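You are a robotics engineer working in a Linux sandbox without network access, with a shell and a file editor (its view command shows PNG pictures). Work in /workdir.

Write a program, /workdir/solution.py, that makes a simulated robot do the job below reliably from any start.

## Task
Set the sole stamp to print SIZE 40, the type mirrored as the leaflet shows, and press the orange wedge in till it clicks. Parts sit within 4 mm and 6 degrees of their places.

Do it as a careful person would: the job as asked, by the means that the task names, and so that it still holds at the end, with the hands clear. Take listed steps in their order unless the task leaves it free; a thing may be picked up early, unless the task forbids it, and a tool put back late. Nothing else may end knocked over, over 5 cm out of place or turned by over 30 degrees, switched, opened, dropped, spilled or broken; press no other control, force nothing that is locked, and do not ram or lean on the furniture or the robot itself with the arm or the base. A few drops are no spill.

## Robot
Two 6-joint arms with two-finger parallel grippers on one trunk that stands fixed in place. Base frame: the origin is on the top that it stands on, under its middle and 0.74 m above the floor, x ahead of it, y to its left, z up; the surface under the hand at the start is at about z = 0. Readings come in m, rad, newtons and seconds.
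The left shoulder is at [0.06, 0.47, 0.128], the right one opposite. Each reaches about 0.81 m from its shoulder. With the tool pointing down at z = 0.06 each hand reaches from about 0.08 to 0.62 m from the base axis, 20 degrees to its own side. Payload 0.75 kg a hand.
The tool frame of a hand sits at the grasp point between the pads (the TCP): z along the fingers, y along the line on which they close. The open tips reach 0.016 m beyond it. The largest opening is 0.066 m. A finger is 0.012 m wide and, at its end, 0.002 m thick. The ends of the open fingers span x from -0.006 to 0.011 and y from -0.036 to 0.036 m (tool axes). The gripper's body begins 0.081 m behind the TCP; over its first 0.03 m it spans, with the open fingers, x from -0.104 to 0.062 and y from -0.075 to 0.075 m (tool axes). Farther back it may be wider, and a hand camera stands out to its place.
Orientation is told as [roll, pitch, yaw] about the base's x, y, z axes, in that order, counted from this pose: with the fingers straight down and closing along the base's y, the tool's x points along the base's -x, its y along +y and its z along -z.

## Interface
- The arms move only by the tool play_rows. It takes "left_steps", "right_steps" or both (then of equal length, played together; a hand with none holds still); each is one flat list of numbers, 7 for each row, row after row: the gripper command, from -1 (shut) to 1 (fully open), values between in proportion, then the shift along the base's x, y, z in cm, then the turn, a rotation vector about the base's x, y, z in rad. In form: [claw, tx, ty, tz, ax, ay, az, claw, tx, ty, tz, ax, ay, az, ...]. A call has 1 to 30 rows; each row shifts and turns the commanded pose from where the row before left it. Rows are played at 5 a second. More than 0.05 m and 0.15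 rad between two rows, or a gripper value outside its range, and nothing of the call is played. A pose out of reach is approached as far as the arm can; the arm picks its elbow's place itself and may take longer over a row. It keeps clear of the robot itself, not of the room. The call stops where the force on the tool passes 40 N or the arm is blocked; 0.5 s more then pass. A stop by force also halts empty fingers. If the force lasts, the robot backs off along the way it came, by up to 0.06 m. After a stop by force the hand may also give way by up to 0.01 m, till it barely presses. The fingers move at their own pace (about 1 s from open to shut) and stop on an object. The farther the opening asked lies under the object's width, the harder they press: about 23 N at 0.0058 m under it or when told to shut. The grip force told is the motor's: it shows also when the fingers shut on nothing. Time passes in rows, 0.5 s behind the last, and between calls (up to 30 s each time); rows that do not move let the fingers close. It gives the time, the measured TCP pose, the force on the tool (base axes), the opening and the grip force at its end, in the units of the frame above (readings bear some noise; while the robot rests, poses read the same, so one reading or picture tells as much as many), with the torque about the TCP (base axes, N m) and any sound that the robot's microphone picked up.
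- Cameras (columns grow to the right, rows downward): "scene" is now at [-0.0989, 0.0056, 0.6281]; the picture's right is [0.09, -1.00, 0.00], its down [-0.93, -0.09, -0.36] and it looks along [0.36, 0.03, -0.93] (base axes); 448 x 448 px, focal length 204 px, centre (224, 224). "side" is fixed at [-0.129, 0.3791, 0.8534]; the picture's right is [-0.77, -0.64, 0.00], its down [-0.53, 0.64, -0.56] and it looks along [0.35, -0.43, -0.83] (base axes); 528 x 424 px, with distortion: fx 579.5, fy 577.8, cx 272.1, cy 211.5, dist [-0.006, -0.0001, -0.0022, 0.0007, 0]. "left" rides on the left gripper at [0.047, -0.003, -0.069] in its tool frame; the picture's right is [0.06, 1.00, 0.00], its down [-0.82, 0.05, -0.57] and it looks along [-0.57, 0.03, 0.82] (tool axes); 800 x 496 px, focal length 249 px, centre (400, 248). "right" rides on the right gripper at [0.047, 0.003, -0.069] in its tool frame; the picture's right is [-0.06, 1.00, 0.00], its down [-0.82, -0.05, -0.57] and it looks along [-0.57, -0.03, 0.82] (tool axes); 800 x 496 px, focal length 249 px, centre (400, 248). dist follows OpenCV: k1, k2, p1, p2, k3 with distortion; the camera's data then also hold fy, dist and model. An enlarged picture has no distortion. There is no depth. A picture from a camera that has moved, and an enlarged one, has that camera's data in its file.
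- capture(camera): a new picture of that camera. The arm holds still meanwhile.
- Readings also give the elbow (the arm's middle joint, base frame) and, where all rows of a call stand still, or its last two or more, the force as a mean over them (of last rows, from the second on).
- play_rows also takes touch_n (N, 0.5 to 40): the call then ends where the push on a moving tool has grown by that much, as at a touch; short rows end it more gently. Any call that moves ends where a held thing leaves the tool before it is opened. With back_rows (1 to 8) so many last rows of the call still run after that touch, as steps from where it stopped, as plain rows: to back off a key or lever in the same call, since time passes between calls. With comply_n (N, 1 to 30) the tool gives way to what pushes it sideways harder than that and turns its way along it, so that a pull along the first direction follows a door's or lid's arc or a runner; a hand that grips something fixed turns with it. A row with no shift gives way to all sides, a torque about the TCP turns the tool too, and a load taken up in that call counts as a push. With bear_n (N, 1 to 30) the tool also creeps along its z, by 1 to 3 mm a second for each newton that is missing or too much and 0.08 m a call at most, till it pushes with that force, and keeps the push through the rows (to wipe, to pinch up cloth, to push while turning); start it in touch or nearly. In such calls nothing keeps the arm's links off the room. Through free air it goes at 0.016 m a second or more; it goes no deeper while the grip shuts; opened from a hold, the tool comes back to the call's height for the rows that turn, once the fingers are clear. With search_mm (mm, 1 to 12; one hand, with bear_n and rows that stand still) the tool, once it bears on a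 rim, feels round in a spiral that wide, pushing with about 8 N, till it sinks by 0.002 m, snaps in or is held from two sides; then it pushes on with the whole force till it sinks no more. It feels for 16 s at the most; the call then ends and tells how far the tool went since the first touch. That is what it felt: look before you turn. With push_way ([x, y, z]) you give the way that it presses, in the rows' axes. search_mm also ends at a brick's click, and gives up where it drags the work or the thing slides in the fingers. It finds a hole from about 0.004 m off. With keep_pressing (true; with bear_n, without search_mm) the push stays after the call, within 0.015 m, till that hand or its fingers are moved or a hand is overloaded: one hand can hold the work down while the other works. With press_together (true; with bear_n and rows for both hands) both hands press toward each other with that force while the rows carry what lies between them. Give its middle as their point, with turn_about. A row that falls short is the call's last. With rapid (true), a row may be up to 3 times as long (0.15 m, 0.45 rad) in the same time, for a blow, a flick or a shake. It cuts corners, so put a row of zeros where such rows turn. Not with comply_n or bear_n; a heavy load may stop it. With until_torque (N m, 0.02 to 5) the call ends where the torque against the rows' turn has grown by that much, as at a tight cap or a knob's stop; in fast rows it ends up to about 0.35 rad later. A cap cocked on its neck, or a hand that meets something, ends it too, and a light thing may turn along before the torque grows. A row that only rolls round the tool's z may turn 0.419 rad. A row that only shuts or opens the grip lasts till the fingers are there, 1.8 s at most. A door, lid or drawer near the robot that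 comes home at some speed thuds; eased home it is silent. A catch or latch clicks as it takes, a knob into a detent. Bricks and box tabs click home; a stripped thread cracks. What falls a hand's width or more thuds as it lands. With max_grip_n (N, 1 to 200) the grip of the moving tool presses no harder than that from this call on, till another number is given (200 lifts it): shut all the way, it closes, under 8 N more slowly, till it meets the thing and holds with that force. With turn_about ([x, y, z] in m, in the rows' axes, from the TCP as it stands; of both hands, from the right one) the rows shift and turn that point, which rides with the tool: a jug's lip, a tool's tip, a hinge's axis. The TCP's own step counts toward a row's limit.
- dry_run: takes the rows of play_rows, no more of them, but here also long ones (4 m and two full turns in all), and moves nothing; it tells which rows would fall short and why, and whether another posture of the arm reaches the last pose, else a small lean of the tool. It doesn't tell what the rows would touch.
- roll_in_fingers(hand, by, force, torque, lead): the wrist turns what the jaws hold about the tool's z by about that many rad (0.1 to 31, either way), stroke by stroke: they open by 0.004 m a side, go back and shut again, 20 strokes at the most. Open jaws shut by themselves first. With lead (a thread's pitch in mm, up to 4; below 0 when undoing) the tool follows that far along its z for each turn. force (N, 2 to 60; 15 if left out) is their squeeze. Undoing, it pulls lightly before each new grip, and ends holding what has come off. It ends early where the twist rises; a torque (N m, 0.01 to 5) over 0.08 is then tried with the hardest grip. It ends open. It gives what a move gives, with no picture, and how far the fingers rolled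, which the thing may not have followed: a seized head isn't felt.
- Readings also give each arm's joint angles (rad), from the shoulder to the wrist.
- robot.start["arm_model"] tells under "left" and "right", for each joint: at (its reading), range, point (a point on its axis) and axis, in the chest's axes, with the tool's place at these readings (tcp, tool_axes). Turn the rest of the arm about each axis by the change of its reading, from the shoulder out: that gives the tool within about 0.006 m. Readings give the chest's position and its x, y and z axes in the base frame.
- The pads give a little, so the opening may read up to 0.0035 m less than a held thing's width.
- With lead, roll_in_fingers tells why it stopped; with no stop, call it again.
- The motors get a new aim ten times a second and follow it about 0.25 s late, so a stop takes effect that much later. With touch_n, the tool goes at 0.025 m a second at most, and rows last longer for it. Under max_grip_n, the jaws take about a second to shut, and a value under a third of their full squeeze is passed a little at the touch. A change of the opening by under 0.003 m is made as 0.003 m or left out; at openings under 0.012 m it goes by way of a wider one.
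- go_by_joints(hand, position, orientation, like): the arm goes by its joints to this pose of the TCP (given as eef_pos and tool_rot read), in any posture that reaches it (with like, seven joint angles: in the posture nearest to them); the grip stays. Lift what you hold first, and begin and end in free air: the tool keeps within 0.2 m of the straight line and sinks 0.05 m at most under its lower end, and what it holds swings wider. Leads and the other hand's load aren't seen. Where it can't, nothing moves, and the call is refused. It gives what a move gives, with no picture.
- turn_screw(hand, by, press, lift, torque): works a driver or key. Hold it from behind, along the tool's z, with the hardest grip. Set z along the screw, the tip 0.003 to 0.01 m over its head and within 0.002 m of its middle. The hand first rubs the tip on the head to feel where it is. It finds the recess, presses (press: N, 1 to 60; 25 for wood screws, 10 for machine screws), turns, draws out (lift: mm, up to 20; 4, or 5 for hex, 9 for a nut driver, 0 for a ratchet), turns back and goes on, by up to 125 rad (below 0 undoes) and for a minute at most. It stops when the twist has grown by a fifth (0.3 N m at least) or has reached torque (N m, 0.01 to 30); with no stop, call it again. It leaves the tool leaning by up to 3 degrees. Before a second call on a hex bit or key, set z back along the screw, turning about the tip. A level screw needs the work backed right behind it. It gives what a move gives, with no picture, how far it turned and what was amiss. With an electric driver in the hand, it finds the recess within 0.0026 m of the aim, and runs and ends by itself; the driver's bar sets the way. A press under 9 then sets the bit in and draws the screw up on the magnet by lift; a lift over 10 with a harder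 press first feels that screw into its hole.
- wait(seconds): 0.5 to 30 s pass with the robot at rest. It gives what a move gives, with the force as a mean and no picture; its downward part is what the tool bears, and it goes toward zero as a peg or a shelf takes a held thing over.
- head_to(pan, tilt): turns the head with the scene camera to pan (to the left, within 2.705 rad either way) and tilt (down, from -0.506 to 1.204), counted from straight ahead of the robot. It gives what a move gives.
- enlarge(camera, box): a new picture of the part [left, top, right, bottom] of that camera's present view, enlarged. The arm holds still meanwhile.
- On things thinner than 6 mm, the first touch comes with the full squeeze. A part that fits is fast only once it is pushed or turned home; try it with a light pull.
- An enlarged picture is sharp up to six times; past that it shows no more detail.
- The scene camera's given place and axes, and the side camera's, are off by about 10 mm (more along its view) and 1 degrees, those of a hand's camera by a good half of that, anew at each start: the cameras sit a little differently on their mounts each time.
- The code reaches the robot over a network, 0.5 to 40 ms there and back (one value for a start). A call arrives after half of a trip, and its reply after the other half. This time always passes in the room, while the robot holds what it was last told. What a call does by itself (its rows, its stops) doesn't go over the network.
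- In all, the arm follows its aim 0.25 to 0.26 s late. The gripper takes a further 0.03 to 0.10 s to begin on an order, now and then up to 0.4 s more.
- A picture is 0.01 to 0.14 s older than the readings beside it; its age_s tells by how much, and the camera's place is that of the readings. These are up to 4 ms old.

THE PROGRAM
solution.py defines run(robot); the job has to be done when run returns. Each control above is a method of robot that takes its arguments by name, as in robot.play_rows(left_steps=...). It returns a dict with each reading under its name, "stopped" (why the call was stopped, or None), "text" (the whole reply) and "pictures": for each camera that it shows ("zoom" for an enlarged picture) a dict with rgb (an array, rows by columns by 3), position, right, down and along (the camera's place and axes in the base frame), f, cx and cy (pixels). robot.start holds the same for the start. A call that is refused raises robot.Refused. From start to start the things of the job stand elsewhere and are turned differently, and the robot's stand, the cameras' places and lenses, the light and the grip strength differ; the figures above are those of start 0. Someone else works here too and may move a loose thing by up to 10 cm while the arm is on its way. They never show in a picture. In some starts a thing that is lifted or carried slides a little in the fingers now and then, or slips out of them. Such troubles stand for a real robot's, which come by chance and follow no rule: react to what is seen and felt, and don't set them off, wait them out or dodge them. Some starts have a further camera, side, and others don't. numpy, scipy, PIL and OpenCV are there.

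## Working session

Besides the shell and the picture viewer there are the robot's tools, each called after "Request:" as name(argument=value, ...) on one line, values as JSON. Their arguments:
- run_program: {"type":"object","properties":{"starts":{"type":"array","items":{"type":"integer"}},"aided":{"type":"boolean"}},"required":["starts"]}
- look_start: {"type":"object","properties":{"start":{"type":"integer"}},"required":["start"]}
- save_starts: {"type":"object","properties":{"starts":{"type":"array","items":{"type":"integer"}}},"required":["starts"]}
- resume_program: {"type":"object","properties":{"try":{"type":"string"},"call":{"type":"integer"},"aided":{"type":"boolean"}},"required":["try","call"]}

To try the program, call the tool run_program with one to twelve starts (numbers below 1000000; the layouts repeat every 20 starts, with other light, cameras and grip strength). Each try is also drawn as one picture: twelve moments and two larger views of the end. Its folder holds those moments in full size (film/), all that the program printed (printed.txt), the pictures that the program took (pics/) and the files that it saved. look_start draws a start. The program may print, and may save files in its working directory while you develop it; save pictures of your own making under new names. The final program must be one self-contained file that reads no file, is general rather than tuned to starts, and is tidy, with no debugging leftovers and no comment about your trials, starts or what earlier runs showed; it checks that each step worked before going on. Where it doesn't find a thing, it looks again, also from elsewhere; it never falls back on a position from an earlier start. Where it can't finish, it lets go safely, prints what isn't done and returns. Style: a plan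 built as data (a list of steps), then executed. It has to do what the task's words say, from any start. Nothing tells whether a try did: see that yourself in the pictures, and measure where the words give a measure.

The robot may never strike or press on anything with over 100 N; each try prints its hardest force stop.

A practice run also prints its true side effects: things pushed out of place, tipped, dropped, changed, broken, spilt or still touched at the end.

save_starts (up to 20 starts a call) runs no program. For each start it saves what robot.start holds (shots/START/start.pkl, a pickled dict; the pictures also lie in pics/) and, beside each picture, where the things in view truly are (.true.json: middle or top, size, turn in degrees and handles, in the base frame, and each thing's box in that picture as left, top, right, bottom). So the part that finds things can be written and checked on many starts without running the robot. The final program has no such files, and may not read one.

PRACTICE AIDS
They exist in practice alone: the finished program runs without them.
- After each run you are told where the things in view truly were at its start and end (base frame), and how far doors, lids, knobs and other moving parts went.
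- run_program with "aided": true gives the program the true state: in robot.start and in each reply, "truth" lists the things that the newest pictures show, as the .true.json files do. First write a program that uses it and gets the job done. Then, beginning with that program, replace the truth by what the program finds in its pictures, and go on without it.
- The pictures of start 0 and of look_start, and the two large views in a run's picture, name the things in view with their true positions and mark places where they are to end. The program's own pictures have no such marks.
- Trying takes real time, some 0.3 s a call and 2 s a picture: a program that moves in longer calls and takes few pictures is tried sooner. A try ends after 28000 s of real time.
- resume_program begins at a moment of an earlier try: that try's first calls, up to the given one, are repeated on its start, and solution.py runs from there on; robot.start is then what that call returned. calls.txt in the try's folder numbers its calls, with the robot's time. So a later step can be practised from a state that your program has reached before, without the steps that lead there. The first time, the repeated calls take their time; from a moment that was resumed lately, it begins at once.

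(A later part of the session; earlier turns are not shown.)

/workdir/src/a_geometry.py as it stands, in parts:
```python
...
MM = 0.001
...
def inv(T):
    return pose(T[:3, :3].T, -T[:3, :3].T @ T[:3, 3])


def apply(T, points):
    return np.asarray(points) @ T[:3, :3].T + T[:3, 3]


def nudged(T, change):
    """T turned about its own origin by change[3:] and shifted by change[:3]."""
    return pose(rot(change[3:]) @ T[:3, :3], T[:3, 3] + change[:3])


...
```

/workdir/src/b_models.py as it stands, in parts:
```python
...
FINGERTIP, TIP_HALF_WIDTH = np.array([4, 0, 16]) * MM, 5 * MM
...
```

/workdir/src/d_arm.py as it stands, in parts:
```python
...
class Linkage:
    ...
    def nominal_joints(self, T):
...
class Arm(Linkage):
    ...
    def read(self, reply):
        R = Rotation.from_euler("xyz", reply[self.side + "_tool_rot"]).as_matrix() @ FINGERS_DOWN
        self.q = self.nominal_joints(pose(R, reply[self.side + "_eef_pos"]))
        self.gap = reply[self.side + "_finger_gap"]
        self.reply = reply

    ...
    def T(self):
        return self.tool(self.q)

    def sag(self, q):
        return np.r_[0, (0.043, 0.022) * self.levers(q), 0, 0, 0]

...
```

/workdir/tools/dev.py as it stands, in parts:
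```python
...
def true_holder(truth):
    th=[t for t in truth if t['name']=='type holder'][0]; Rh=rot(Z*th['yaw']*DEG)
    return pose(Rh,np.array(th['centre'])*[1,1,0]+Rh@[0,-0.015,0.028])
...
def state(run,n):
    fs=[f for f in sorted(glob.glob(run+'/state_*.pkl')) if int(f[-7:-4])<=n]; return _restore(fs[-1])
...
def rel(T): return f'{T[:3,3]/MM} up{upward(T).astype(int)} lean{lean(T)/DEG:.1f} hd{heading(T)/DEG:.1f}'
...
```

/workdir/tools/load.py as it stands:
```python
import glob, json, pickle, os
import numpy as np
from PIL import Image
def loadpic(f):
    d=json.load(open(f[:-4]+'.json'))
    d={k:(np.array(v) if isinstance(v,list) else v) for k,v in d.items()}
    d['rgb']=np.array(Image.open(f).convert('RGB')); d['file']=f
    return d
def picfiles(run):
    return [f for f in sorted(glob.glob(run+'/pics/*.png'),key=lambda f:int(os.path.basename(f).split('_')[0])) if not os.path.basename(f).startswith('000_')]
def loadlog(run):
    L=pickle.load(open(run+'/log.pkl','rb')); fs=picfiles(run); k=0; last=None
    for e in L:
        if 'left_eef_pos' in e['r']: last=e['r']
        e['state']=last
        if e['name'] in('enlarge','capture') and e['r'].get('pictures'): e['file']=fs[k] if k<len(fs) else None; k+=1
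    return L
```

```bash
cd /workdir && grep -n "HEARD\|bear" runs/015_start27/trace.txt; for r in 013_start25 013_start28; do n=$(grep -n "did not enter" runs/$r/trace.txt | head -1 | cut -d: -f1); sed -n "$((n-16)),$((n+22))p" runs/$r/trace.txt | cut -c1-210; echo; done
```

```text
8:[332]   HEARD ['heard: snap']
9:[332]   bear 12 [278.8 109.4  67. ] [-2.4, 4.1, 13.5] clicks 1
[138] TROUBLE the E is not where it was
[138] LETGO None
[142]   survey E [ 321.4 -198.3   21. ] up[0 0 1] lean0.0 hd79.9 E:z+1=0.75 L:z+1=0.48 0:z+1=0.41 True ERR[2.4 2.7 0. ] tilt 0/0
[142] PLAN E right slot pitch 0 tip [1. 0. 3.] open 36 cost 0.2
[144] examined E [ 321.3 -198.5   21. ] up[0 0 1] lean0.0 hd80.1 E:z+1=0.86 E:z+1=0.16 L:z+1=0.15 moved [-0.1 -0.2 -0.   0.   0.   3.8] ERR[2.3 2.5 0. ] tilt 0/0 
[146]   settled [-0.7 -0.6 -0.9 -3.8  1.4  1.1]
[147]   contact glide miss [-0.8 -1.  -0.1 -0.6 -0.9 -0.4] F [0.6 1.4 2.8]
[147]   settled [-0.8 -1.  -0.1 -0.6 -0.9 -0.4]
[148]   gap 21.1 asked 0 force 21.8
[151]   load [-0.2  0.1  0.3  4.  17.9  2.2] gap 21.1 ERR[ 0.6  3.  -1.6] tilt 2/1
[151]   holder moved [ 0.2  1.5 -0.6  0.2 -1.2  0.1]
[152]   settled [-0.3  1.2 -0.2  1.7  1.8  3.7]
[153]   load [-0.1  0.1  0.1 -5.1  4.4 -1.1] gap 21.1 ERR[ 1.1  2.4 -1.4] tilt 0/1
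[153]   holder moved [-0.1 -0.4  0.2 -0.8  1.2  1.5]
[157]   settled [ 1.7 -0.6  0.  -0.  -1.9 -0.9]
[158]   contact glide miss [ 2.3  1.8  8.8 10.9 -6.7 -2.7] F [ 0.7  1.1 12.5]
[158] TROUBLE the E did not enter the slot
[158] LETGO ('E', 0.0211)
[159]   gap 21.1 asked 0 force 22.1
[161]   contact glide miss [ 0.6 -1.2 -1.  -1.6  1.1  8.1] F [0.  1.5 3.1]
[162]   gap 36.3 asked 36 force 0.1
[166]   survey E [ 325.4 -202.4   14.9] up[ 0 -1  0] lean18.7 hd-99.8 L:z+1=0.39 7:y-1=0.35 7:y+1=0.35 False ERR[ 6.4  0.6 -6.1] tilt 108/0
[166] inspect E
[169] examined E [ 320.5 -200.    21. ] up[0 0 1] lean0.0 hd80.4 E:z+1=0.58 L:z+1=0.21 E:z+1=0.10 moved [  -4.9    2.4    6.1 2471.  -472.  1811.3] ERR[1.5 3.  0. ] tilt 0/0 
[169] PLAN E right slot pitch 0 tip [2. 0. 3.] open 36 cost 0.4
[173] examined E [ 321.1 -199.9   21. ] up[0 0 1] lean0.0 hd80.3 E:z+1=0.69 L:z+1=0.33 E:z+1=0.11 moved [ 0.6  0.1  0.   0.   0.  -1. ] ERR[2.1 3.1 0. ] tilt 0/0 
[174]   settled [ 0.1 -0.1 -2.6 -6.4  3.2  1.5]
[175]   contact glide miss [-0.2  0.2  0.3 -6.4 -0.4  2.3] F [1.2 0.5 3.1]
[175]   settled [-0.2  0.2  0.3 -6.4 -0.4  2.3]
[176]   gap 21.1 asked 0 force 22.0
[179]   load [-0.3  0.3 -0.  -8.7 13.2  0.9] gap 21.1 ERR[ 1.9  1.9 -0.8] tilt 1/0
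[179]   holder moved [ 0.1 -0.3 -0.  -0.7  1.7 -0.1]
[180]   settled [-1.5  1.1 -1.6  2.7 -0.9 -6.8]
[181]   load [-0.  -0.   0.   3.8  0.6  0.5] gap 21.1 ERR[ 3.1  1.7 -1.6] tilt 0/0
[181]   holder moved [ 0.7 -0.4 -0.2 -1.5  1.   0.5]
[182]   settled [-1.  -0.2 -1.6 -5.2  2.6 -0. ]
[183]   contact glide miss [-0.4  0.1 -1.3  0.5 -1.8  0.8] F [-0.4 -0.6  1. ]
[183]   settled [-0.4  0.1 -1.3  0.5 -1.8  0.8]
[184]   contact glide miss [-2.2  1.3 -2.1 -0.   0.6  4.7] F [ 1.   4.8 -5.8]

[128]   contact glide miss [-0.2  1.6  2.4  7.5  2.   0.9] F [-10.9  14.4   0.8]
[129]   gap 32.0 asked 32 force 0.1
[131]   holder moved [ 0.2 -1.1  0.3  5.3  0.4 -1.1]
[131] PLAN E right slot pitch 20 tip [4. 0. 3.] open 36 cost 3.0
[135] examined E [ 263.3 -260.2   20.5] up[0 0 1] lean0.0 hd-92.5 E:z+1=0.75 L:z+1=0.21 I:z+1=0.13 moved [ 0.5 -0.8 -0.5  0.   0.   9.8] ERR[ 6.3 -1.2 -0.5] tilt 0/0 
[138]   settled [-0.2 -1.2 -0.2 -3.5 -1.3  2.2]
[139]   contact glide miss [-0.5 -0.1  0.4  0.5 -0.2 -2.3] F [1.5 0.4 3. ]
[139]   settled [-0.5 -0.1  0.4  0.5 -0.2 -2.3]
[140]   gap 21.1 asked 0 force 25.2
[144]   load [-0.2  0.  -1.1 -2.9 14.1  1.3] gap 21.1 ERR[5.3 0.7 0.1] tilt 2/1
[144]   holder moved [-0.2 -0.1 -0.2  1.7  1.3 -0.4]
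[145]   settled [ 0.5  0.9 -0.9  0.3  1.1  1.4]
[146]   load [-0.1  0.   0.6  4.8 10.7  2. ] gap 21.1 ERR[ 5.2  0.5 -1.4] tilt 1/1
[146]   holder moved [-0.1 -0.1 -0.2 -0.1  4.6  2.2]
[150]   settled [ 0.3  0.9 -1.4  2.8 -1.6  0.9]
[151]   contact glide miss [  2.1   3.    9.6  17.4 -11.3   3.3] F [1.7 2.6 6.2]
[151] TROUBLE the E did not enter the slot
[151] LETGO ('E', 0.0211)
[152]   gap 21.1 asked 0 force 25.1
[155]   contact glide miss [ 0.9  1.7 -1.6  2.   4.5  0.2] F [1.6 1.7 2.7]
[156]   gap 36.3 asked 36 force 0.0
[160]   survey E [ 263.1 -257.3   21. ] up[0 0 1] lean0.0 hd-93.6 E:z+1=0.78 E:z+1=0.78 L:z+1=0.58 True ERR[ 6.1 -0.3  0. ] tilt 0/0
[160] PLAN E right slot pitch 20 tip [6. 0. 3.] open 36 cost 3.3
[162] examined E [ 263.9 -258.    21. ] up[0 0 1] lean0.0 hd-93.1 E:z+1=0.83 L:z+1=0.28 E:z+1=-0.00 moved [ 0.7 -0.7  0.  -0.  -0.   8.9] ERR[ 6.9 -1.   0. ] tilt 0/0 
[163]   settled [-0.7  0.7 -0.3  0.4  5.1  2.2]
[164]   contact glide miss [-0.7  0.4 -0.3 -1.8  5.5  1.1] F [0.9 1.6 3.6]
[164]   settled [-0.7  0.4 -0.3 -1.8  5.5  1.1]
[165]   gap 21.1 asked 0 force 25.1
[169]   load [-0.8  0.1  0.8 -2.6  4.5  0.6] gap 21.1 ERR[ 6.  -0.8 -1.5] tilt 1/1
[169]   holder moved [-0.   0.2  0.9 -0.1 -0.7  1.3]
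[170]   settled [ 0.1 -0.8 -1.  -6.6 -1.4  5.7]
[171]   load [ 0.1 -0.  -0.1  3.  -0.4  1.6] gap 21.1 ERR[ 6.  -0.4 -1.1] tilt 0/1
[171]   holder moved [-0.  -0.3 -0.3  0.3  1.   0.4]
[171]   settled [ 0.1 -0.4 -0.5 -8.3  0.7  4.8]
[172]   contact glide miss [ 0.   0.4  0.3 -4.1 -2.1  0.2] F [-0.5  0.3  1.6]
[172]   settled [ 0.   0.4  0.3 -4.1 -2.1  0.2]
[173]   contact glide miss [-1.   2.2 -3.1 -1.9 -4.1  4.2] F [12.  16.2 -1.5]
[174]   gap 32.0 asked 32 force 0.1
[176]   holder moved [ 0.   0.2 -0.   0.8  1.  -1.6]
```

```bash
cd /workdir && cat > /tmp/i.py <<'E'
exec(open('/workdir/tools/dev.py').read())
np.set_printoptions(precision=1)
def show(run,a,b,name='letter e'):
    L=loadlog('runs/'+run); job=state('runs/'+run,a)
    for e in L[a:b+1]:
        k=[k for k in e['kw'] if k.endswith('_steps')]
        if not k: print(e['n'],e['name']); continue
        arm=job.arms[k[0].startswith('right')]; arm.read(e['r']); rows=np.array(e['kw'][k[0]]).reshape(-1,7)
        tr=e['r']['truth']; H=job.world.holder.T
        t=[t for t in tr if t['name'].startswith(name)]
        try: Ht=true_holder(tr); s=(apply(inv(Ht),t[0]['centre'])/MM,t[0]['tilt'])
        except Exception: s=''
        print(e['n'],len(rows),'cmd',H[:3,:3].T@rows[:,1:4].sum(0)*10,'tip',apply(inv(H)@arm.T,FINGERTIP)/MM,'q',arm.q*1000,'F',H[:3,:3].T@np.array(e['r'][arm.side+'_ft_force']),s)
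    print('lag',arm.lag.T*1000,'holder',rel(H))
show('013_start25',150,159); show('013_start25',178,185); show('013_start28',143,152); show('013_start28',168,174)
E
python3 /tmp/i.py
```

```text
150 21 cmd [ 174.1 -151.1   -3. ] tip [-4.   1.  53.2] q [ 1217.    615.6  1101.5   -31.6  1416.4 -1441.4] F [-1.6 12.4 -2.3] (array([-5.7,  2.7, 52. ]), 1)
151 enlarge
152 7 cmd [ -5.5   0.1 -38.3] tip [-3.9 -2.5 20.4] q [ 1208.6   662.5  1129.1   -12.2  1351.2 -1462.8] F [ 1.8 -2.6  2. ] (array([-4.7, -1.3, 19. ]), 1)
153 enlarge
154 2 cmd [-1.5 -0.2 10. ] tip [-7.2 -0.3 15.6] q [ 1203.4   663.1  1144.5   -13.6  1342.4 -1465.4] F [ 0.9 -7.6 -3.1] (array([-8.4,  1.2, 14. ]), 1)
155 2 cmd [ 6.3 -4.5  9.3] tip [-5.9 -2.6 19.5] q [ 1204.4   660.9  1135.1   -11.4  1344.8 -1465. ] F [-0.1  0.8 -4.6] (array([-6.9, -1.4, 18. ]), 1)
156 2 cmd [-0.8  6.  -5.3] tip [-4.4  1.1 18.6] q [ 1208.4   654.2  1150.5   -11.7  1343.1 -1464.8] F [ 0.9 -5.  -2.6] (array([-5.7,  2.7, 17. ]), 1)
157 2 cmd [-4.1 -5.6 -0.2] tip [-6.6 -1.5 21. ] q [ 1203.4   653.5  1143.6   -11.7  1341.7 -1463.9] F [ 0.3  6.2 -2. ] (array([-7.9,  0.3, 20. ]), 1)
158 7 cmd [  4.    5.1 -26.9] tip [-6.  -3.9 14.2] q [ 1204.2   659.4  1155.9   -12.   1311.4 -1461.8] F [-0.1 -1.4 12.5] (array([-7.3, -2.8, 13. ]), 2)
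159 2 cmd [0. 0. 0.] tip [-6.  -4.2 14.2] q [ 1204.2   659.5  1155.8   -12.2  1310.4 -1461.8] F [ 0.7 -0.8 11.3] (array([-7.3, -2.8, 13. ]), 2)
lag [[ -1.5  10.8 -12.6   2.4   1.3  -4.5]
 [  6.    9.7   8.6   1.5   2.6   7.3]] holder [246.   20.3  28.5] up[0 0 1] lean0.6 hd151.3
178 21 cmd [ 170.  -160.2   -5. ] tip [-3.9  1.4 53.5] q [1205.6  625.5 1084.3  -38.1 1436.1 1687.8] F [-1.1 13.9 -2.5] (array([-6.1,  1.3, 51. ]), 0)
179 enlarge
180 7 cmd [  0.9   2.3 -37.5] tip [-0.9  0.1 19.6] q [1215.3  663.9 1130.9  -49.1 1358.  1704.1] F [ 0.8 -2.5  2.3] (array([-2.9, -0.3, 18. ]), 0)
181 enlarge
182 2 cmd [-5.1 -3.1 14.9] tip [-2.8  1.  19.5] q [1212.2  665.  1129.3  -49.4 1365.1 1693. ] F [ 2.1 -9.9 -1.9] (array([-4.8,  0.9, 18. ]), 1)
183 6 cmd [ -0.6   2.3 -29. ] tip [-3.2  0.5  4.3] q [1212.2  676.2 1161.3  -51.8 1314.9 1693.7] F [0.1 0.7 1. ] (array([-4.8,  0.9,  2. ]), 1)
184 5 cmd [-7.1 -0.8 11.7] tip [-7.6  0.3  3.5] q [1202.9  676.5 1163.4  -49.7 1313.6 1680. ] F [ 1.4 -4.6 -5.8] (array([-9.2,  0.7,  2. ]), 1)
185 2 cmd [0. 0. 0.] tip [-9.2  1.8  3.6] q [1202.7  677.9 1160.6  -55.9 1324.6 1679.3] F [ 0.  -7.4 -1.9] (array([-9.2,  0.7,  1. ]), 0)
lag [[ 0.5  6.5 -5.2  6.1  0.1 -2.2]
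 [ 3.8 11.7  8.9  1.5  2.4  6.9]] holder [246.   21.4  28.1] up[0 0 1] lean0.5 hd151.4
143 26 cmd [ 96.1 -76.5   0.6] tip [-2.6  1.5 54.1] q [  909.3   836.2   727.2   312.6  1407.  -1003.7] F [-6.8 11.5 -1.3] (array([-8. ,  0.8, 52. ]), 1)
144 enlarge
145 7 cmd [  1.2  -0.9 -39. ] tip [ 0.4 -0.6 19.3] q [  901.6   855.8   813.    349.6  1300.5 -1044. ] F [0.6 0.1 2.3] (array([-4.6, -1.4, 18. ]), 1)
146 enlarge
147 2 cmd [-1.   0.4 12.3] tip [-0.9  2.  14.8] q [  895.5   853.3   835.5   371.1  1292.7 -1059.1] F [ 10.3 -14.1  -1.2] (array([-5.8,  1.1, 13. ]), 1)
148 2 cmd [ 4.  -1.8  8.6] tip [-0.7  0.9 17.5] q [  895.7   851.3   830.2   368.3  1294.3 -1059.4] F [-0.3 -0.1 -4. ] (array([-5.2, -0.1, 16. ]), 1)
149 2 cmd [ 0.  -0.2  1.2] tip [ 0.6 -0.9 22.9] q [  895.8   852.5   810.9   367.1  1304.7 -1059.4] F [-2.6  4.3 -3.4] (array([-4.6, -1.4, 21. ]), 1)
150 2 cmd [-1.1  2.4 -6.1] tip [-0.  -0.4 19.2] q [  895.8   851.9   824.1   366.9  1294.3 -1059.8] F [  6.6 -12.2  -1.6] (array([-4.6, -1.4, 17. ]), 1)
151 6 cmd [ -0.3   0.7 -28.2] tip [ 1.4 -2.7 14.6] q [  895.    851.9   842.    372.7  1261.9 -1075.3] F [ 1.9 -2.5  6.2] (array([-3., -3., 13.]), 1)
152 2 cmd [0. 0. 0.] tip [ 1.5 -2.7 14.6] q [  894.5   853.7   839.    374.5  1264.6 -1075.9] F [ 0.5 -1.9  7.2] (array([-3., -3., 13.]), 1)
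lag [[ -5.8   9.9 -11.2   3.4   5.8  -6.4]
 [  5.3  10.4   7.3   1.5   2.9   7.3]] holder [381.6  46.7  28.2] up[0 0 1] lean0.2 hd108.5
168 14 cmd [ 41.1 -34.7   0.4] tip [-0.6 -0.3 51.4] q [ 889.2  833.6  756.3  344.7 1393.7 2110.3] F [-8.8 14.6 -2.8] (array([-6.5, -0.7, 49. ]), 1)
169 enlarge
170 6 cmd [  5.7   6.2 -34.3] tip [ 1.   0.2 21.5] q [ 896.5  855.1  811.9  336.2 1324.9 2091.7] F [ 2.4 -3.5  1.3] (array([-5.2, -0.1, 19. ]), 1)
171 enlarge
172 7 cmd [ -1.7  -1.6 -15.4] tip [ 1.8 -0.1  6.8] q [ 897.8  860.8  851.2  340.1 1275.5 2082. ] F [0.4 0.4 1.6] (array([-4.3, -0.5,  5. ]), 0)
173 5 cmd [-9.2 -3.2 12. ] tip [-3.2  0.3  3.4] q [ 890.4  845.4  892.2  344.8 1251.6 2061.7] F [ 11.5 -16.6  -1.5] (array([-9.3,  0.2,  1. ]), 0)
174 2 cmd [0. 0. 0.] tip [-6.   0.5  3.9] q [ 885.6  838.9  903.   348.5 1250.9 2060.2] F [ 10.3 -15.5  -0.1] (array([-9.3,  0.2,  1. ]), 0)
lag [[ -7.5   8.  -12.2   1.7   4.1  -8.2]
 [  5.6  10.9   7.7   1.8   2.9   7.2]] holder [381.4  46.6  27.8] up[0 0 1] lean0.2 hd108.6
```

```bash
cd /workdir && cat > tools/lags.py <<'E'
exec(open('/workdir/tools/dev.py').read())
np.set_printoptions(precision=1)
def aims(run):
    L=loadlog('runs/'+run); job=state('runs/'+run,0); out=[]
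    for e in L[1:]:
        k=[k for k in e['kw'] if k.endswith('_steps')]
        if not k: continue
        if e['kw'].get('bear_n') or e['r']['stopped']: break
        arm=job.arms[k[0].startswith('right')]; q0=arm.q; arm.read(e['r']); rows=np.array(e['kw'][k[0]]).reshape(-1,7)
        a0=arm.nominal_joints(arm.aim)
        for r in rows: arm.aim=nudged(arm.aim,np.r_[r[1:4]/100,r[4:]])
        a=arm.nominal_joints(arm.aim)
        out.append(dict(n=e['n'],side=arm.side,rows=len(rows),q0=q0,q=arm.q,a0=a0,a=a,lag=a+arm.sag(arm.q)-arm.q,t=e['r']['clock']))
    return out
if __name__=='__main__':
  for o in aims(sys.argv[1]):
    if int(sys.argv[2])<=o['n']<=int(sys.argv[3]): print(o['n'],o['rows'],'t',o['t'],'daim',(o['a']-o['a0'])*1000,'dq',(o['q']-o['q0'])*1000,'lag',o['lag']*1000)
E
python3 tools/lags.py 013_start25 144 185; echo;  python3 tools/lags.py 013_start28 135 173
```

```text
145 5 t 410.5 daim [-13.8  19.7  57.    1.6 -62.2   7.2] dq [ -7.1  23.7  34.    3.4 -59.9  -2. ] lag [-4.   3.5  9.4  3.9 -0.2  0.5]
146 2 t 411.5 daim [ 13.2 -20.4   4.5  -1.5   3.6  -2. ] dq [ 6.4 -3.2  8.2 -1.7 -1.2  2.4] lag [  2.8 -13.8   5.6   4.2   4.6  -3.8]
147 6 t 413.2 daim [ -9.   47.4  22.   -1.7 -56.5   2.4] dq [ -0.9  24.9  26.1   0.6 -55.    0.3] lag [-5.2  8.7  1.3  1.9  3.  -1.7]
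148 2 t 414.6 daim [0. 0. 0. 0. 0. 0.] dq [ 0.7  0.3  2.  -1.3 -4.2  2.6] lag [-6.   8.4 -0.8  3.2  7.2 -4.3]
149 11 t 417.3 daim [   0.  -103.4 -101.3    3.3  172.    -8.3] dq [ -0.8 -84.2 -84.9  -1.3 174.7  -7.6] lag [ -5.1 -11.  -16.6   7.8   4.5  -5. ]
150 21 t 422.1 daim [ 402.5  483.4 -749.5    2.4  265.7 -845.9] dq [ 396.2  457.9 -736.     4.2  256.3 -840.5] lag [  1.1  21.6 -29.6   6.   13.9 -10.4]
152 7 t 424.4 daim [-17.   42.6  53.8  17.7 -72.7 -17.3] dq [ -8.5  46.9  27.6  19.4 -65.1 -21.4] lag [-7.4 17.7 -3.5  4.3  6.4 -6.3]
154 2 t 425.5 daim [ -2.4 -25.8  12.   -1.4  -8.1   5.5] dq [-5.2  0.6 15.4 -1.3 -8.9 -2.7] lag [-4.6 -8.8 -6.8  4.2  7.1  1.9]
155 2 t 426.5 daim [  9.3  -5.4 -21.5   3.8   2.5  -2.7] dq [ 1.  -2.2 -9.4  2.1  2.4  0.4] lag [  3.6 -12.  -18.9   5.9   7.2  -1.2]
156 2 t 427.4 daim [ 0.9 -2.7 22.4 -2.2  2.4  0.4] dq [ 4.  -6.7 15.4 -0.3 -1.7  0.2] lag [  0.5  -8.1 -12.    4.   11.3  -1. ]
157 2 t 428.4 daim [ -9.1  12.  -20.5  -0.3  -1.7   0.2] dq [-5.  -0.7 -6.9  0.1 -1.4  0.9] lag [ -3.5   4.7 -25.5   3.7  11.   -1.7]
158 7 t 430.3 daim [  8.7  26.5  44.2   0.1 -44.3   0.9] dq [  0.8   6.   12.3  -0.4 -30.3   2.1] lag [ 4.4 25.1  6.3  4.1 -2.9 -2.9]
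159 2 t 431.3 daim [0. 0. 0. 0. 0. 0.] dq [-0.   0.1 -0.2 -0.1 -0.9  0. ] lag [ 4.4 25.   6.5  4.2 -2.  -2.9]
160 23 t 436.5 daim [-392.7 -529.2  668.7  -22.9 -142.9  875. ] dq [-381.  -499.7  674.   -23.4 -151.5  875.1] lag [ -7.3 -11.8   0.8   4.7   6.6  -3. ]
161 15 t 440.0 daim [  -2.3  101.6   88.2    1.4 -163.2  -22.8] dq [  -5.4   79.8   89.7    1.9 -164.5  -20.2] lag [-4.2 10.2 -1.3  4.2  7.9 -5.7]
162 2 t 441.2 daim [0. 0. 0. 0. 0. 0.] dq [-0.2  4.5 -0.7 -0.7  9.2  0.2] lag [-4.   5.7 -0.6  4.9 -1.2 -5.9]
163 8 t 443.3 daim [  0.5 -80.8 -73.2   1.2 132.1  -3.8] dq [ -0.5 -66.9 -60.2   1.7 127.8  -5. ] lag [ -3.1  -8.4 -13.1   4.4   3.   -4.7]
164 23 t 448.6 daim [-527.  -781.7  105.3    1.7  690.2  888.1] dq [-526.8 -796.7   88.9    5.4  691.4  878.4] lag [-3.2 -5.   3.8  0.7  1.8  5. ]
167 30 t 461.8 daim [  285.2   679.9  -209.6     0.5  -478.9 -1895.1] dq [  276.5   673.8  -188.1    -0.2  -482.5 -1885.2] lag [  5.5  11.8 -17.8   1.4   5.4  -4.9]
168 17 t 465.8 daim [ 106.3  252.2  -73.    -1.3 -181.7 -719.8] dq [ 107.5  251.1  -73.3    0.4 -185.3 -723.9] lag [  4.2  15.9 -17.8  -0.2   9.   -0.8]
170 30 t 476.6 daim [  47.6  -75.4   88.7    1.5  -17.2 1737.5] dq [  47.9  -46.5   63.3    0.2   -5.  1726.8] lag [  3.9 -13.7   7.5   1.1  -3.3   9.9]
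171 30 t 483.1 daim [  75.9  -78.9  117.7   -6.   -34.4 2748.1] dq [  71.2  -81.7  121.2    5.1  -42.2 2740. ] lag [  8.6 -12.3   3.8  -9.9   4.5  17.9]
172 13 t 486.3 daim [ 11.  -11.4  17.   -0.4  -5.  397.8] dq [ 12.3 -14.5  18.6  -2.9  -8.2 401.6] lag [ 7.3 -9.4  2.3 -7.4  7.8 14.1]
174 5 t 489.0 daim [  2.   56.3  32.3  -7.  -65.   -6.8] dq [  2.9  41.4  29.9  -9.7 -64.3   2.3] lag [ 6.4  5.7  4.4 -4.7  7.1  5. ]
175 5 t 490.5 daim [ -8.1  25.   23.9   0.4 -53.    2.3] dq [  2.7  23.6  20.5  -3.2 -46.6   3.8] lag [-4.3  7.2  7.7 -1.2  0.7  3.6]
176 2 t 491.7 daim [0. 0. 0. 0. 0. 0.] dq [-1.  -0.2  4.3  1.3 -5.8 -1.5] lag [-3.4  7.3  3.3 -2.4  6.4  5.1]
177 11 t 494.4 daim [   0.  -108.8 -101.6    3.9  174.9    2.2] dq [ -1.3 -94.5 -76.6   4.1 166.8   1.6] lag [ -2.   -7.4 -21.1  -2.6  14.5   5.7]
178 21 t 499.2 daim [ 406.   512.1 -784.2   -9.   278.4 -850.1] dq [ 396.5  492.6 -783.1   -5.9  286.3 -844.4] lag [  7.5  19.8 -21.7  -5.8   6.6  -0. ]
180 7 t 501.4 daim [  6.3  36.7  61.9 -11.2 -74.5  19.6] dq [  9.7  38.4  46.6 -11.  -78.1  16.2] lag [ 4.1 18.4 -6.4 -5.9 10.1  3.4]
182 2 t 502.7 daim [-11.1 -24.1  -7.7   1.5   4.3 -18.9] dq [ -3.1   1.1  -1.6  -0.3   7.  -11. ] lag [ -3.8  -6.8 -12.5  -4.1   7.5  -4.5]
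183 6 t 504.5 daim [ -0.7  35.4  35.6  -0.3 -46.8   5.3] dq [ -0.   11.2  32.1  -2.4 -50.1   0.7] lag [-4.6 17.3 -9.  -2.  10.8  0.1]
184 5 t 506.0 daim [-12.6 -25.5   5.8  -2.4   1.5 -17.7] dq [ -9.3   0.3   2.1   2.1  -1.3 -13.7] lag [-7.9 -8.5 -5.3 -6.5 13.7 -3.8]
185 2 t 507.2 daim [0. 0. 0. 0. 0. 0.] dq [-0.2  1.3 -2.8 -6.2 11.  -0.7] lag [-7.7 -9.8 -2.5 -0.3  2.7 -3.2]

136 5 t 369.7 daim [  5.   23.3  41.4 -14.9 -70.7   9.5] dq [  4.8  25.8  37.2 -14.  -72.8  10.9] lag [ 5.7  2.8  8.2 -6.8  6.1  3.6]
137 2 t 370.6 daim [ -5.5 -21.    2.4   2.    1.7  -6.9] dq [ 0.3 -3.2  0.8  2.1  3.3 -0.6] lag [ -0.1 -15.1   9.8  -6.8   4.5  -2.6]
138 2 t 371.6 daim [ 0.3  9.7  1.3 -2.7  3.3 -0.6] dq [ 0.5 -1.2  7.3 -6.9 -1.3 -0.1] lag [-0.3 -4.3  3.8 -2.6  9.2 -3.2]
139 6 t 373.3 daim [  0.5  44.3  20.1  -0.6 -58.4  18.9] dq [  0.1  33.9  18.4   0.7 -53.3  13.7] lag [ 0.2  6.2  5.3 -3.9  4.1  2. ]
140 2 t 374.6 daim [0. 0. 0. 0. 0. 0.] dq [-0.9  4.6 -0.2  0.7 -0.4 -0.2] lag [ 1.   1.7  5.5 -4.7  4.5  2.2]
141 11 t 377.4 daim [  -0.8 -120.8  -94.    11.6  182.6  -52.7] dq [   1.  -105.4  -76.1   10.1  176.2  -40.7] lag [ -0.7 -14.1 -11.7  -3.2  10.9  -9.8]
142 30 t 384.1 daim [  -10.4   454.8  -726.3   272.5     6.2 -2022.3] dq [   -2.    439.6  -728.3   260.     17.7 -2019.6] lag [ -9.1   8.6  -9.1   9.3  -0.6 -12.4]
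143 26 t 389.9 daim [   -4.7   345.1  -570.1   213.6     3.6 -1587.9] dq [   -5.1   334.3  -548.7   211.3   -11.3 -1591.6] lag [ -8.7  23.2 -30.4  11.6  14.3  -8.7]
145 7 t 392.2 daim [  -7.5   11.5  114.1   35.6 -116.9  -39.8] dq [  -7.7   19.6   85.8   37.  -106.5  -40.3] lag [-8.5 15.2 -2.1 10.2  3.9 -8.3]
147 2 t 393.4 daim [ -6.1 -22.9   7.1  16.5   4.9 -13.3] dq [ -6.1  -2.5  22.6  21.5  -7.8 -15.1] lag [ -8.5  -5.2 -17.6   5.2  16.7  -6.5]
148 2 t 394.4 daim [  5.5  -2.3 -22.5  -5.3   2.4   6.1] dq [ 0.1 -1.9 -5.4 -2.8  1.6 -0.3] lag [ -3.2  -5.6 -34.7   2.7  17.5  -0. ]
149 2 t 395.3 daim [ 0.1 -0.7 -2.8 -1.   2.  -0.3] dq [  0.1   1.2 -19.2  -1.2  10.3   0. ] lag [ -3.2  -7.5 -18.3   2.9   9.2  -0.4]
150 2 t 396.3 daim [ 0.1 -0.9 20.9  2.6 -7.4  0. ] dq [  0.1  -0.7  13.2  -0.2 -10.4  -0.5] lag [ -3.1  -7.7 -10.6   5.7  12.2   0.1]
151 6 t 398.1 daim [  0.1  31.4  32.6   4.8 -39.2 -19.6] dq [ -0.8   0.   17.9   5.7 -32.4 -15.5] lag [-2.3 23.6  4.1  4.7  5.3 -4. ]
152 2 t 399.0 daim [0. 0. 0. 0. 0. 0.] dq [-0.5  1.8 -3.   1.9  2.7 -0.7] lag [-1.7 21.8  7.1  2.8  2.6 -3.3]
153 30 t 405.9 daim [  15.  -425.4  518.5 -270.9  128.5 1871.9] dq [   9.  -389.3  515.8 -265.2  133.1 1861.9] lag [  4.3 -18.7   9.7  -2.8  -1.9   6.7]
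154 28 t 412.0 daim [  10.9 -382.   629.  -261.9   17.  1825.7] dq [  10.9 -398.   635.7 -258.1    7.  1827.4] lag [ 4.3 -9.5  2.3 -6.5  8.1  4.9]
155 15 t 415.6 daim [   1.9  114.2   87.6  -19.9 -178.4   33.7] dq [  -0.1  101.3   81.1  -16.1 -175.5   29.1] lag [  6.3   3.7   8.2 -10.3   5.2   9.6]
156 2 t 416.7 daim [0. 0. 0. 0. 0. 0.] dq [-0.5  2.1  1.1 -1.9  0.4  4.6] lag [ 6.7  1.7  7.1 -8.4  4.8  4.9]
157 8 t 418.8 daim [ -7.9 -84.8 -74.5  13.3 127.2 -40.6] dq [  0.5 -65.2 -63.6   4.9 129.1 -26.7] lag [ -1.7 -18.   -3.3  -0.    2.9  -9. ]
158 27 t 424.9 daim [ -646.9  -709.9   -63.1   198.5   481.3 -2336.4] dq [ -635.5  -735.5   -45.    194.9   477.1 -2329.9] lag [-13.1  -2.5 -20.6   3.6   7.1 -15.5]
161 25 t 435.9 daim [ 659.   759.2   55.1 -189.9 -490.1 -786.4] dq [ 646.4  761.5   30.4 -189.2 -490.9 -784.7] lag [ -0.5   5.7   3.3   2.9   7.9 -17.1]
163 5 t 438.5 daim [ -5.7  24.5  38.9  -4.1 -63.2  17.6] dq [  0.7  26.3  36.8  -0.  -60.5  -1.1] lag [-6.9  3.8  5.1 -1.2  5.3  1.6]
164 6 t 440.2 daim [  0.7  33.1  21.7  -6.  -54.5  14.5] dq [ -0.3  35.2  19.8  -4.3 -51.9  12.3] lag [-5.9  1.8  6.7 -3.   2.6  3.8]
165 2 t 441.4 daim [0. 0. 0. 0. 0. 0.] dq [ 0.3 -1.2  3.4 -0.4 -5.7  0.6] lag [-6.3  2.9  3.4 -2.6  8.3  3.1]
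166 11 t 444.1 daim [  -6.4 -120.5  -91.    13.3  176.3  -51. ] dq [  -2.  -108.1  -73.5    7.5  171.6  -34.4] lag [-10.6  -9.7 -13.5   3.2  12.9 -13.5]
167 30 t 450.8 daim [ -23.5  597.6 -956.7  386.   -16.6 2078.5] dq [ -26.8  589.3 -959.9  385.5    1.3 2059.9] lag [-7.4  8.  -9.5  3.7 -5.   5.2]
168 14 t 454.2 daim [  -6.5  160.9 -264.3  106.6   -2.9  570. ] dq [  -8.1  161.6 -264.8  112.6   -6.   567.2] lag [-5.7  8.9 -9.  -2.3 -1.9  8. ]
170 6 t 456.2 daim [ 17.8  17.2  77.4  -6.9 -75.1 -31.5] dq [  7.3  21.5  55.6  -8.5 -68.8 -18.7] lag [ 4.7  4.8 12.7 -0.7 -8.2 -4.9]
172 7 t 458.4 daim [ -5.3   4.1  45.5  10.4 -51.8 -15.1] dq [  1.2   5.7  39.2   3.9 -49.4  -9.7] lag [ -1.8   3.2  19.    5.8 -10.6 -10.3]
173 5 t 459.9 daim [-16.6 -40.6  38.3   3.8 -14.  -16.5] dq [ -7.3 -15.4  41.    4.7 -24.  -20.3] lag [-11.1 -22.2  16.3   4.9  -0.7  -6.5]
```

```bash
cd /workdir && grep -n " E " runs/013_start25/trace.txt | head -5 | cut -c1-220; cat src/c_edges.py
```

```text
24:[45]   survey E [ 325.5 -200.8   14.9] up[ 0 -1  0] lean18.7 hd-100.3 L:z+1=0.38 7:y+1=0.35 7:y-1=0.35 True ERR[ 6.5  0.2 -6.1] tilt 109/0
102:[133] PLAN E right down [ 296. -168.   19.] up[ 0 -1  0] lean0.0 hd-99.8 pitch 19 tip [ 0. -1.  1.] open 28 cost 0.0
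103:[138] TROUBLE the E is not where it was
105:[142]   survey E [ 321.4 -198.3   21. ] up[0 0 1] lean0.0 hd79.9 E:z+1=0.75 L:z+1=0.48 0:z+1=0.41 True ERR[2.4 2.7 0. ] tilt 0/0
106:[142] PLAN E right slot pitch 0 tip [1. 0. 3.] open 36 cost 0.2


# ---------------------------------------------------------------- fitting models to pictures

def camera_pose(picture):
    axes = np.column_stack([picture["right"], picture["down"], picture["along"]])
    return pose(Rotation.from_matrix(axes).as_matrix(), picture["position"])


class Shot:
    """A picture with its pinhole camera, and the bodies that may cover parts of it."""

    def __init__(self, picture, camera=None, covers=()):
        self.camera = camera_pose(picture) if camera is None else camera
        self.covers = list(covers)
        self.f = float(picture["f"])
        self.centre = np.array([picture["cx"], picture["cy"]], float) - 0.5
        self.rgb = cv2.GaussianBlur(np.asarray(picture["rgb"], np.float32), (0, 0), 0.7)
        self.log = np.log(self.rgb + 8)
        self.size = np.array(self.rgb.shape[1::-1])

    @property
    def eye(self):
        return self.camera[:3, 3]

    def project(self, points):
        local = (np.asarray(points) - self.eye) @ self.camera[:3, :3]
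        return local[..., :2] / np.maximum(local[..., 2:], 1e-3) * self.f + self.centre

    def rays(self, pixels):
        flat = (np.asarray(pixels, float) - self.centre) / self.f
        return np.concatenate([flat, np.ones_like(flat[..., :1])], axis=-1) @ self.camera[:3, :3].T

    def on_level(self, pixels, height):
        rays = self.rays(pixels)
        return self.eye + rays * (height - self.eye[2]) / np.minimum(rays[..., 2:], -1e-3)

    def scale_at(self, point):
        """Pixels to a metre at that point."""
        return self.f / max((point - self.eye) @ self.camera[:3, 2], 1e-3)

    def inside(self, pixels, border=3):
        return np.all((pixels > border) & (pixels < self.size - 1 - border), axis=-1)

    def silhouette(self, solids, T, grow=0.0):
        """The mask of what these solids cover, grown by so many metres."""
        mask = np.zeros(self.size[::-1], np.uint8)
        width = int(2 * grow * self.scale_at(T[:3, 3]) + 0.5)
        for solid in solids:
            pixels = np.clip(self.project(apply(T, solid.corners)), -1e4, 1e4)
            hull = cv2.convexHull(np.round(16 * pixels).astype(np.int32))
            cv2.fillConvexPoly(mask, hull, 1, shift=4)
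            if width:
                cv2.polylines(mask, [hull], True, 1, min(width, 200), shift=4)
        return mask > 0

    def shows(self, points, others=()):
        seen = self.inside(self.project(points))
        for solid, T, margin in self.covers + list(others):
            back = inv(T)
            seen &= ~solid.hides(apply(back, self.eye), apply(back, points), margin)
        return seen


def enlarged(robot, name, lens, camera, point, zoom, covers=()):
    """An enlarged shot round a point; lens is any whole picture of that camera."""
    local = apply(inv(camera), point)
    size = np.array(np.shape(lens["rgb"])[1::-1])
    half = size / (2 * zoom)
    middle = np.clip(local[:2] / local[2] * lens["f"] + (lens["cx"], lens["cy"]), half, size - half)
    reply = robot.enlarge(camera=name, box=[float(v) for v in (*(middle - half), *(middle + half))])
    return Shot(reply["pictures"]["zoom"], camera, covers)


def sample(image, pixels):
    """Values of an image at a two-dimensional array of pixels."""
    return cv2.remap(image, pixels.astype(np.float32), None, cv2.INTER_LINEAR,
                     borderMode=cv2.BORDER_REPLICATE)


class Outline:
    """Points along those edges of a model that a shot shows."""

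    def __init__(self, shot, model, T, others=(), count=260):
        lines = model.lines(apply(inv(T), shot.eye))
        ends = np.array([line[:2] for line in lines])
        lengths = np.linalg.norm(np.diff(shot.project(apply(T, ends)), axis=1)[:, 0], axis=1)
        lengths = np.minimum(lengths, 900)
        numbers = np.maximum((lengths / max(lengths.sum() / count, 2.0)).astype(int), lengths > 5)
        line = np.repeat(np.arange(len(lines)), numbers)
        along = np.concatenate([(np.arange(n) + 1) / (n + 1) for n in numbers])
        points = ends[line, 0] + (ends[line, 1] - ends[line, 0]) * along[:, None]
        self.expected = len(points)
        keep = shot.shows(apply(T, points), others) if len(points) else np.zeros(0, bool)
        self.line, self.points = line[keep], points[keep]
        self.tangents = unit(ends[:, 1] - ends[:, 0])[self.line]
        self.outward = np.array([item[2] for item in lines], float)[self.line]
        self.cues = np.array([(0, 0, 0) if item[3] is None else item[3] for item in lines],
                             np.float32)[self.line]
        self.shot = shot

    def pixels(self, T):
        """The points in the picture, and the outward normals of their edges."""
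        def place(points):
            return self.shot.project(apply(T, points))
        at = place(self.points)
        way = unit(place(self.points + 1e-4 * self.tangents) - at)
        normals = np.column_stack([-way[:, 1], way[:, 0]])
        flip = np.sum(normals * (place(self.points + 1e-4 * self.outward) - at), axis=1) < 0
        return at, np.where(flip[:, None], -normals, normals)

    def strength(self, steps):
        """From 0 to 1: how well colour steps (points, any, 3) agree with the cues."""
        cued = -np.einsum("nsc,nc->ns", steps, self.cues)
        value = np.where(self.cues.any(axis=1)[:, None], cued, np.linalg.norm(steps, axis=2))
        return np.maximum(value, 0) / (np.maximum(value, 0) + 0.12)

    def trace(self, T, reach):
        """Where each point's edge lies in the picture, within reach pixels of the model's."""
        at, normals = self.pixels(T)
        offsets = np.arange(-int(reach) - 3, int(reach) + 4, dtype=float)
        grid = at[:, None] + normals[:, None] * offsets[None, :, None]
        sideways = np.column_stack([normals[:, 1], -normals[:, 0]])[:, None]
        spread = 2.0 if np.ptp(at, axis=0).max() > 90 else 1.0
        profile = sum(sample(self.shot.rgb, grid + k * spread * sideways) for k in (-1, 0, 1)) / 3
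        slope = profile[:, 2:] - profile[:, :-2]
        logs = np.log(profile + 8)
        strength = self.strength(logs[:, 2:] - logs[:, :-2])
        sharp = np.linalg.norm(slope, axis=2)
        peak = (sharp[:, 1:-1] >= sharp[:, 2:]) & (sharp[:, 1:-1] > sharp[:, :-2])
        strength = np.maximum.reduce([strength[:, 1:-1], strength[:, 2:], strength[:, :-2]]) * peak
        offsets = offsets[2:-2]
        best = np.argmax(strength ** 2 * np.exp(-(offsets / reach) ** 2), axis=1)
        rows = np.arange(len(at))
        before, top, after = (sharp[rows, best + k] for k in range(3))
        fine = np.clip(0.5 * (before - after) / np.minimum(before - 2 * top + after, -1e-6), -1, 1)
        return at + normals * (offsets[best] + fine)[:, None], normals, strength[rows, best]


@dataclass
class Fit:
    T: np.ndarray
    support: float = 0.0
    seen: float = 0.0
    stretch: float = 1.0
    covariance: np.ndarray = None


def stiffness(shift, turn):
    """The weights of a prior with these spreads (each one value or three, in base axes)."""
    return np.diag(1 / np.r_[np.broadcast_to(shift, 3), np.broadcast_to(turn, 3)])


def stretched(T, factor):
    return T @ np.diag([factor, 1, 1, 1])


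def refine(shot, model, T, prior, reaches=(6, 4, 3, 2, 2), others=(), stretchy=False, anchor=None):
    """Move a model from T on, held to anchor by the prior, till its edges lie on the picture's."""
    anchor = T if anchor is None else anchor
    factor = 1.0
    hold = np.zeros((7, 7))
    hold[:6, :6], hold[6, 6] = prior.T @ prior, 1 / (0.25 if stretchy else 1e-5) ** 2
    for reach in reaches:
        outline = Outline(shot, model, T, others)
        if len(outline.points) < 12:
            return Fit(T)
        targets, normals, strength = outline.trace(stretched(T, factor), reach)
        trust = np.clip((strength - 0.2) / 0.4, 0, 1) / np.sqrt(np.bincount(outline.line)[outline.line])
        for _ in range(3):
            points = apply(stretched(T, factor), outline.points)
            local = (points - shot.eye) @ shot.camera[:3, :3]
            miss = np.sum((shot.project(points) - targets) * normals, axis=1)
            inward = -np.sum(normals * local[:, :2], axis=1) / local[:, 2]
            pull = np.column_stack([normals, inward]) * shot.f / local[:, 2:] @ shot.camera[:3, :3].T
            J = np.column_stack([pull, np.cross(points - T[:3, 3], pull),
                                 pull @ T[:3, 0] * outline.points[:, 0]])
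            weight = trust / (1 + (miss / (0.3 * reach)) ** 2) ** 2 / 0.5 ** 2
            normal = J.T @ (J * weight[:, None]) + hold
            away = np.r_[difference(T, anchor), factor - 1]
            step = -np.linalg.solve(normal, J.T @ (weight * miss) + hold @ away)
            T, factor = nudged(T, step[:6]), factor + step[6]
    miss = np.sum((outline.pixels(stretched(T, factor))[0] - targets) * normals, axis=1)
    tolerance = max(0.7, 0.12 * MM * shot.scale_at(T[:3, 3]))
    found = np.clip((strength - 0.15) / 0.25, 0, 1) * np.exp(-0.5 * (miss / tolerance) ** 2)
    return Fit(T, float(found.mean()), len(found) / outline.expected, factor, np.linalg.inv(normal)[:6, :6])


def sweep(shot, model, T, radius, turn, zoom, others=(), keep=3):
    """The poses near T, up to radius aside, at which a model's edges meet most colour steps."""
    outline = Outline(shot, model, T, others, count=130)
    if len(outline.points) < 12:
        return []
    at, normals = outline.pixels(T)
    span = radius * shot.scale_at(T[:3, 3])
    extent = np.ptp(at, axis=0).max() / 2
    cell = max(1.5, span / 16, extent / 70)
    blurred = cv2.GaussianBlur(shot.log, (0, 0), 0.6 * cell)
    ticks = np.arange(-np.ceil(span / cell), np.ceil(span / cell) + 1) * cell
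    shifts = np.stack(np.meshgrid(ticks, ticks), axis=-1).reshape(-1, 2)
    middle = apply(T, outline.points.mean(axis=0))
    sight = middle - shot.eye

    def steps_of(limit):
        n = min(int(limit * extent / (2 * cell) + 0.5), 2)
        return np.linspace(-limit, limit, 2 * n + 1) if n else [0.0]

    found = []
    for spin, farther in itertools.product(steps_of(turn), steps_of(zoom)):
        moved = pose(rot(unit(sight) * spin), middle + sight * farther) @ pose(p=-middle) @ T
        at, normals = outline.pixels(moved)
        grid = at[:, None] + shifts[None]
        step = cell * normals[:, None]
        strength = outline.strength(sample(blurred, grid + step) - sample(blurred, grid - step))
        score = (strength ** 2).mean(axis=0).reshape(len(ticks), -1).astype(np.float32)
        peaks = np.flatnonzero(score == cv2.dilate(score, np.ones((3, 3))))
        found += [(score.flat[k], shifts[k], moved) for k in peaks]
    chosen = []
    for _, shift, moved in sorted(found, key=lambda item: -item[0]):
        if all(norm(shift - other) > 2.5 * cell for other, _ in chosen):
            chosen.append((shift, moved))
            if len(chosen) == keep:
                break
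    centre = shot.project(middle)
    return [(pose(turn_onto(sight, shot.rays(centre + shift)), shot.eye) @ pose(p=-shot.eye) @ moved, cell)
            for shift, moved in chosen]


def locate(shot, model, T, prior, radius, turn=3 * DEG, zoom=0.04, others=(), keep=3):
    """The best fit of a model that is expected within radius of T."""
    best = Fit(T)
    for start, cell in sweep(shot, model, T, radius, turn, zoom, others, keep):
        wide = max(3.0 * cell, 5)
        fit = refine(shot, model, start, prior, (wide, wide, 0.6 * wide, 0.3 * wide + 1.5, 2.5, 2),
                     others, anchor=T)
        if fit.support > best.support:
            best = fit
        if best.support > 0.8:
            break
    return best
```

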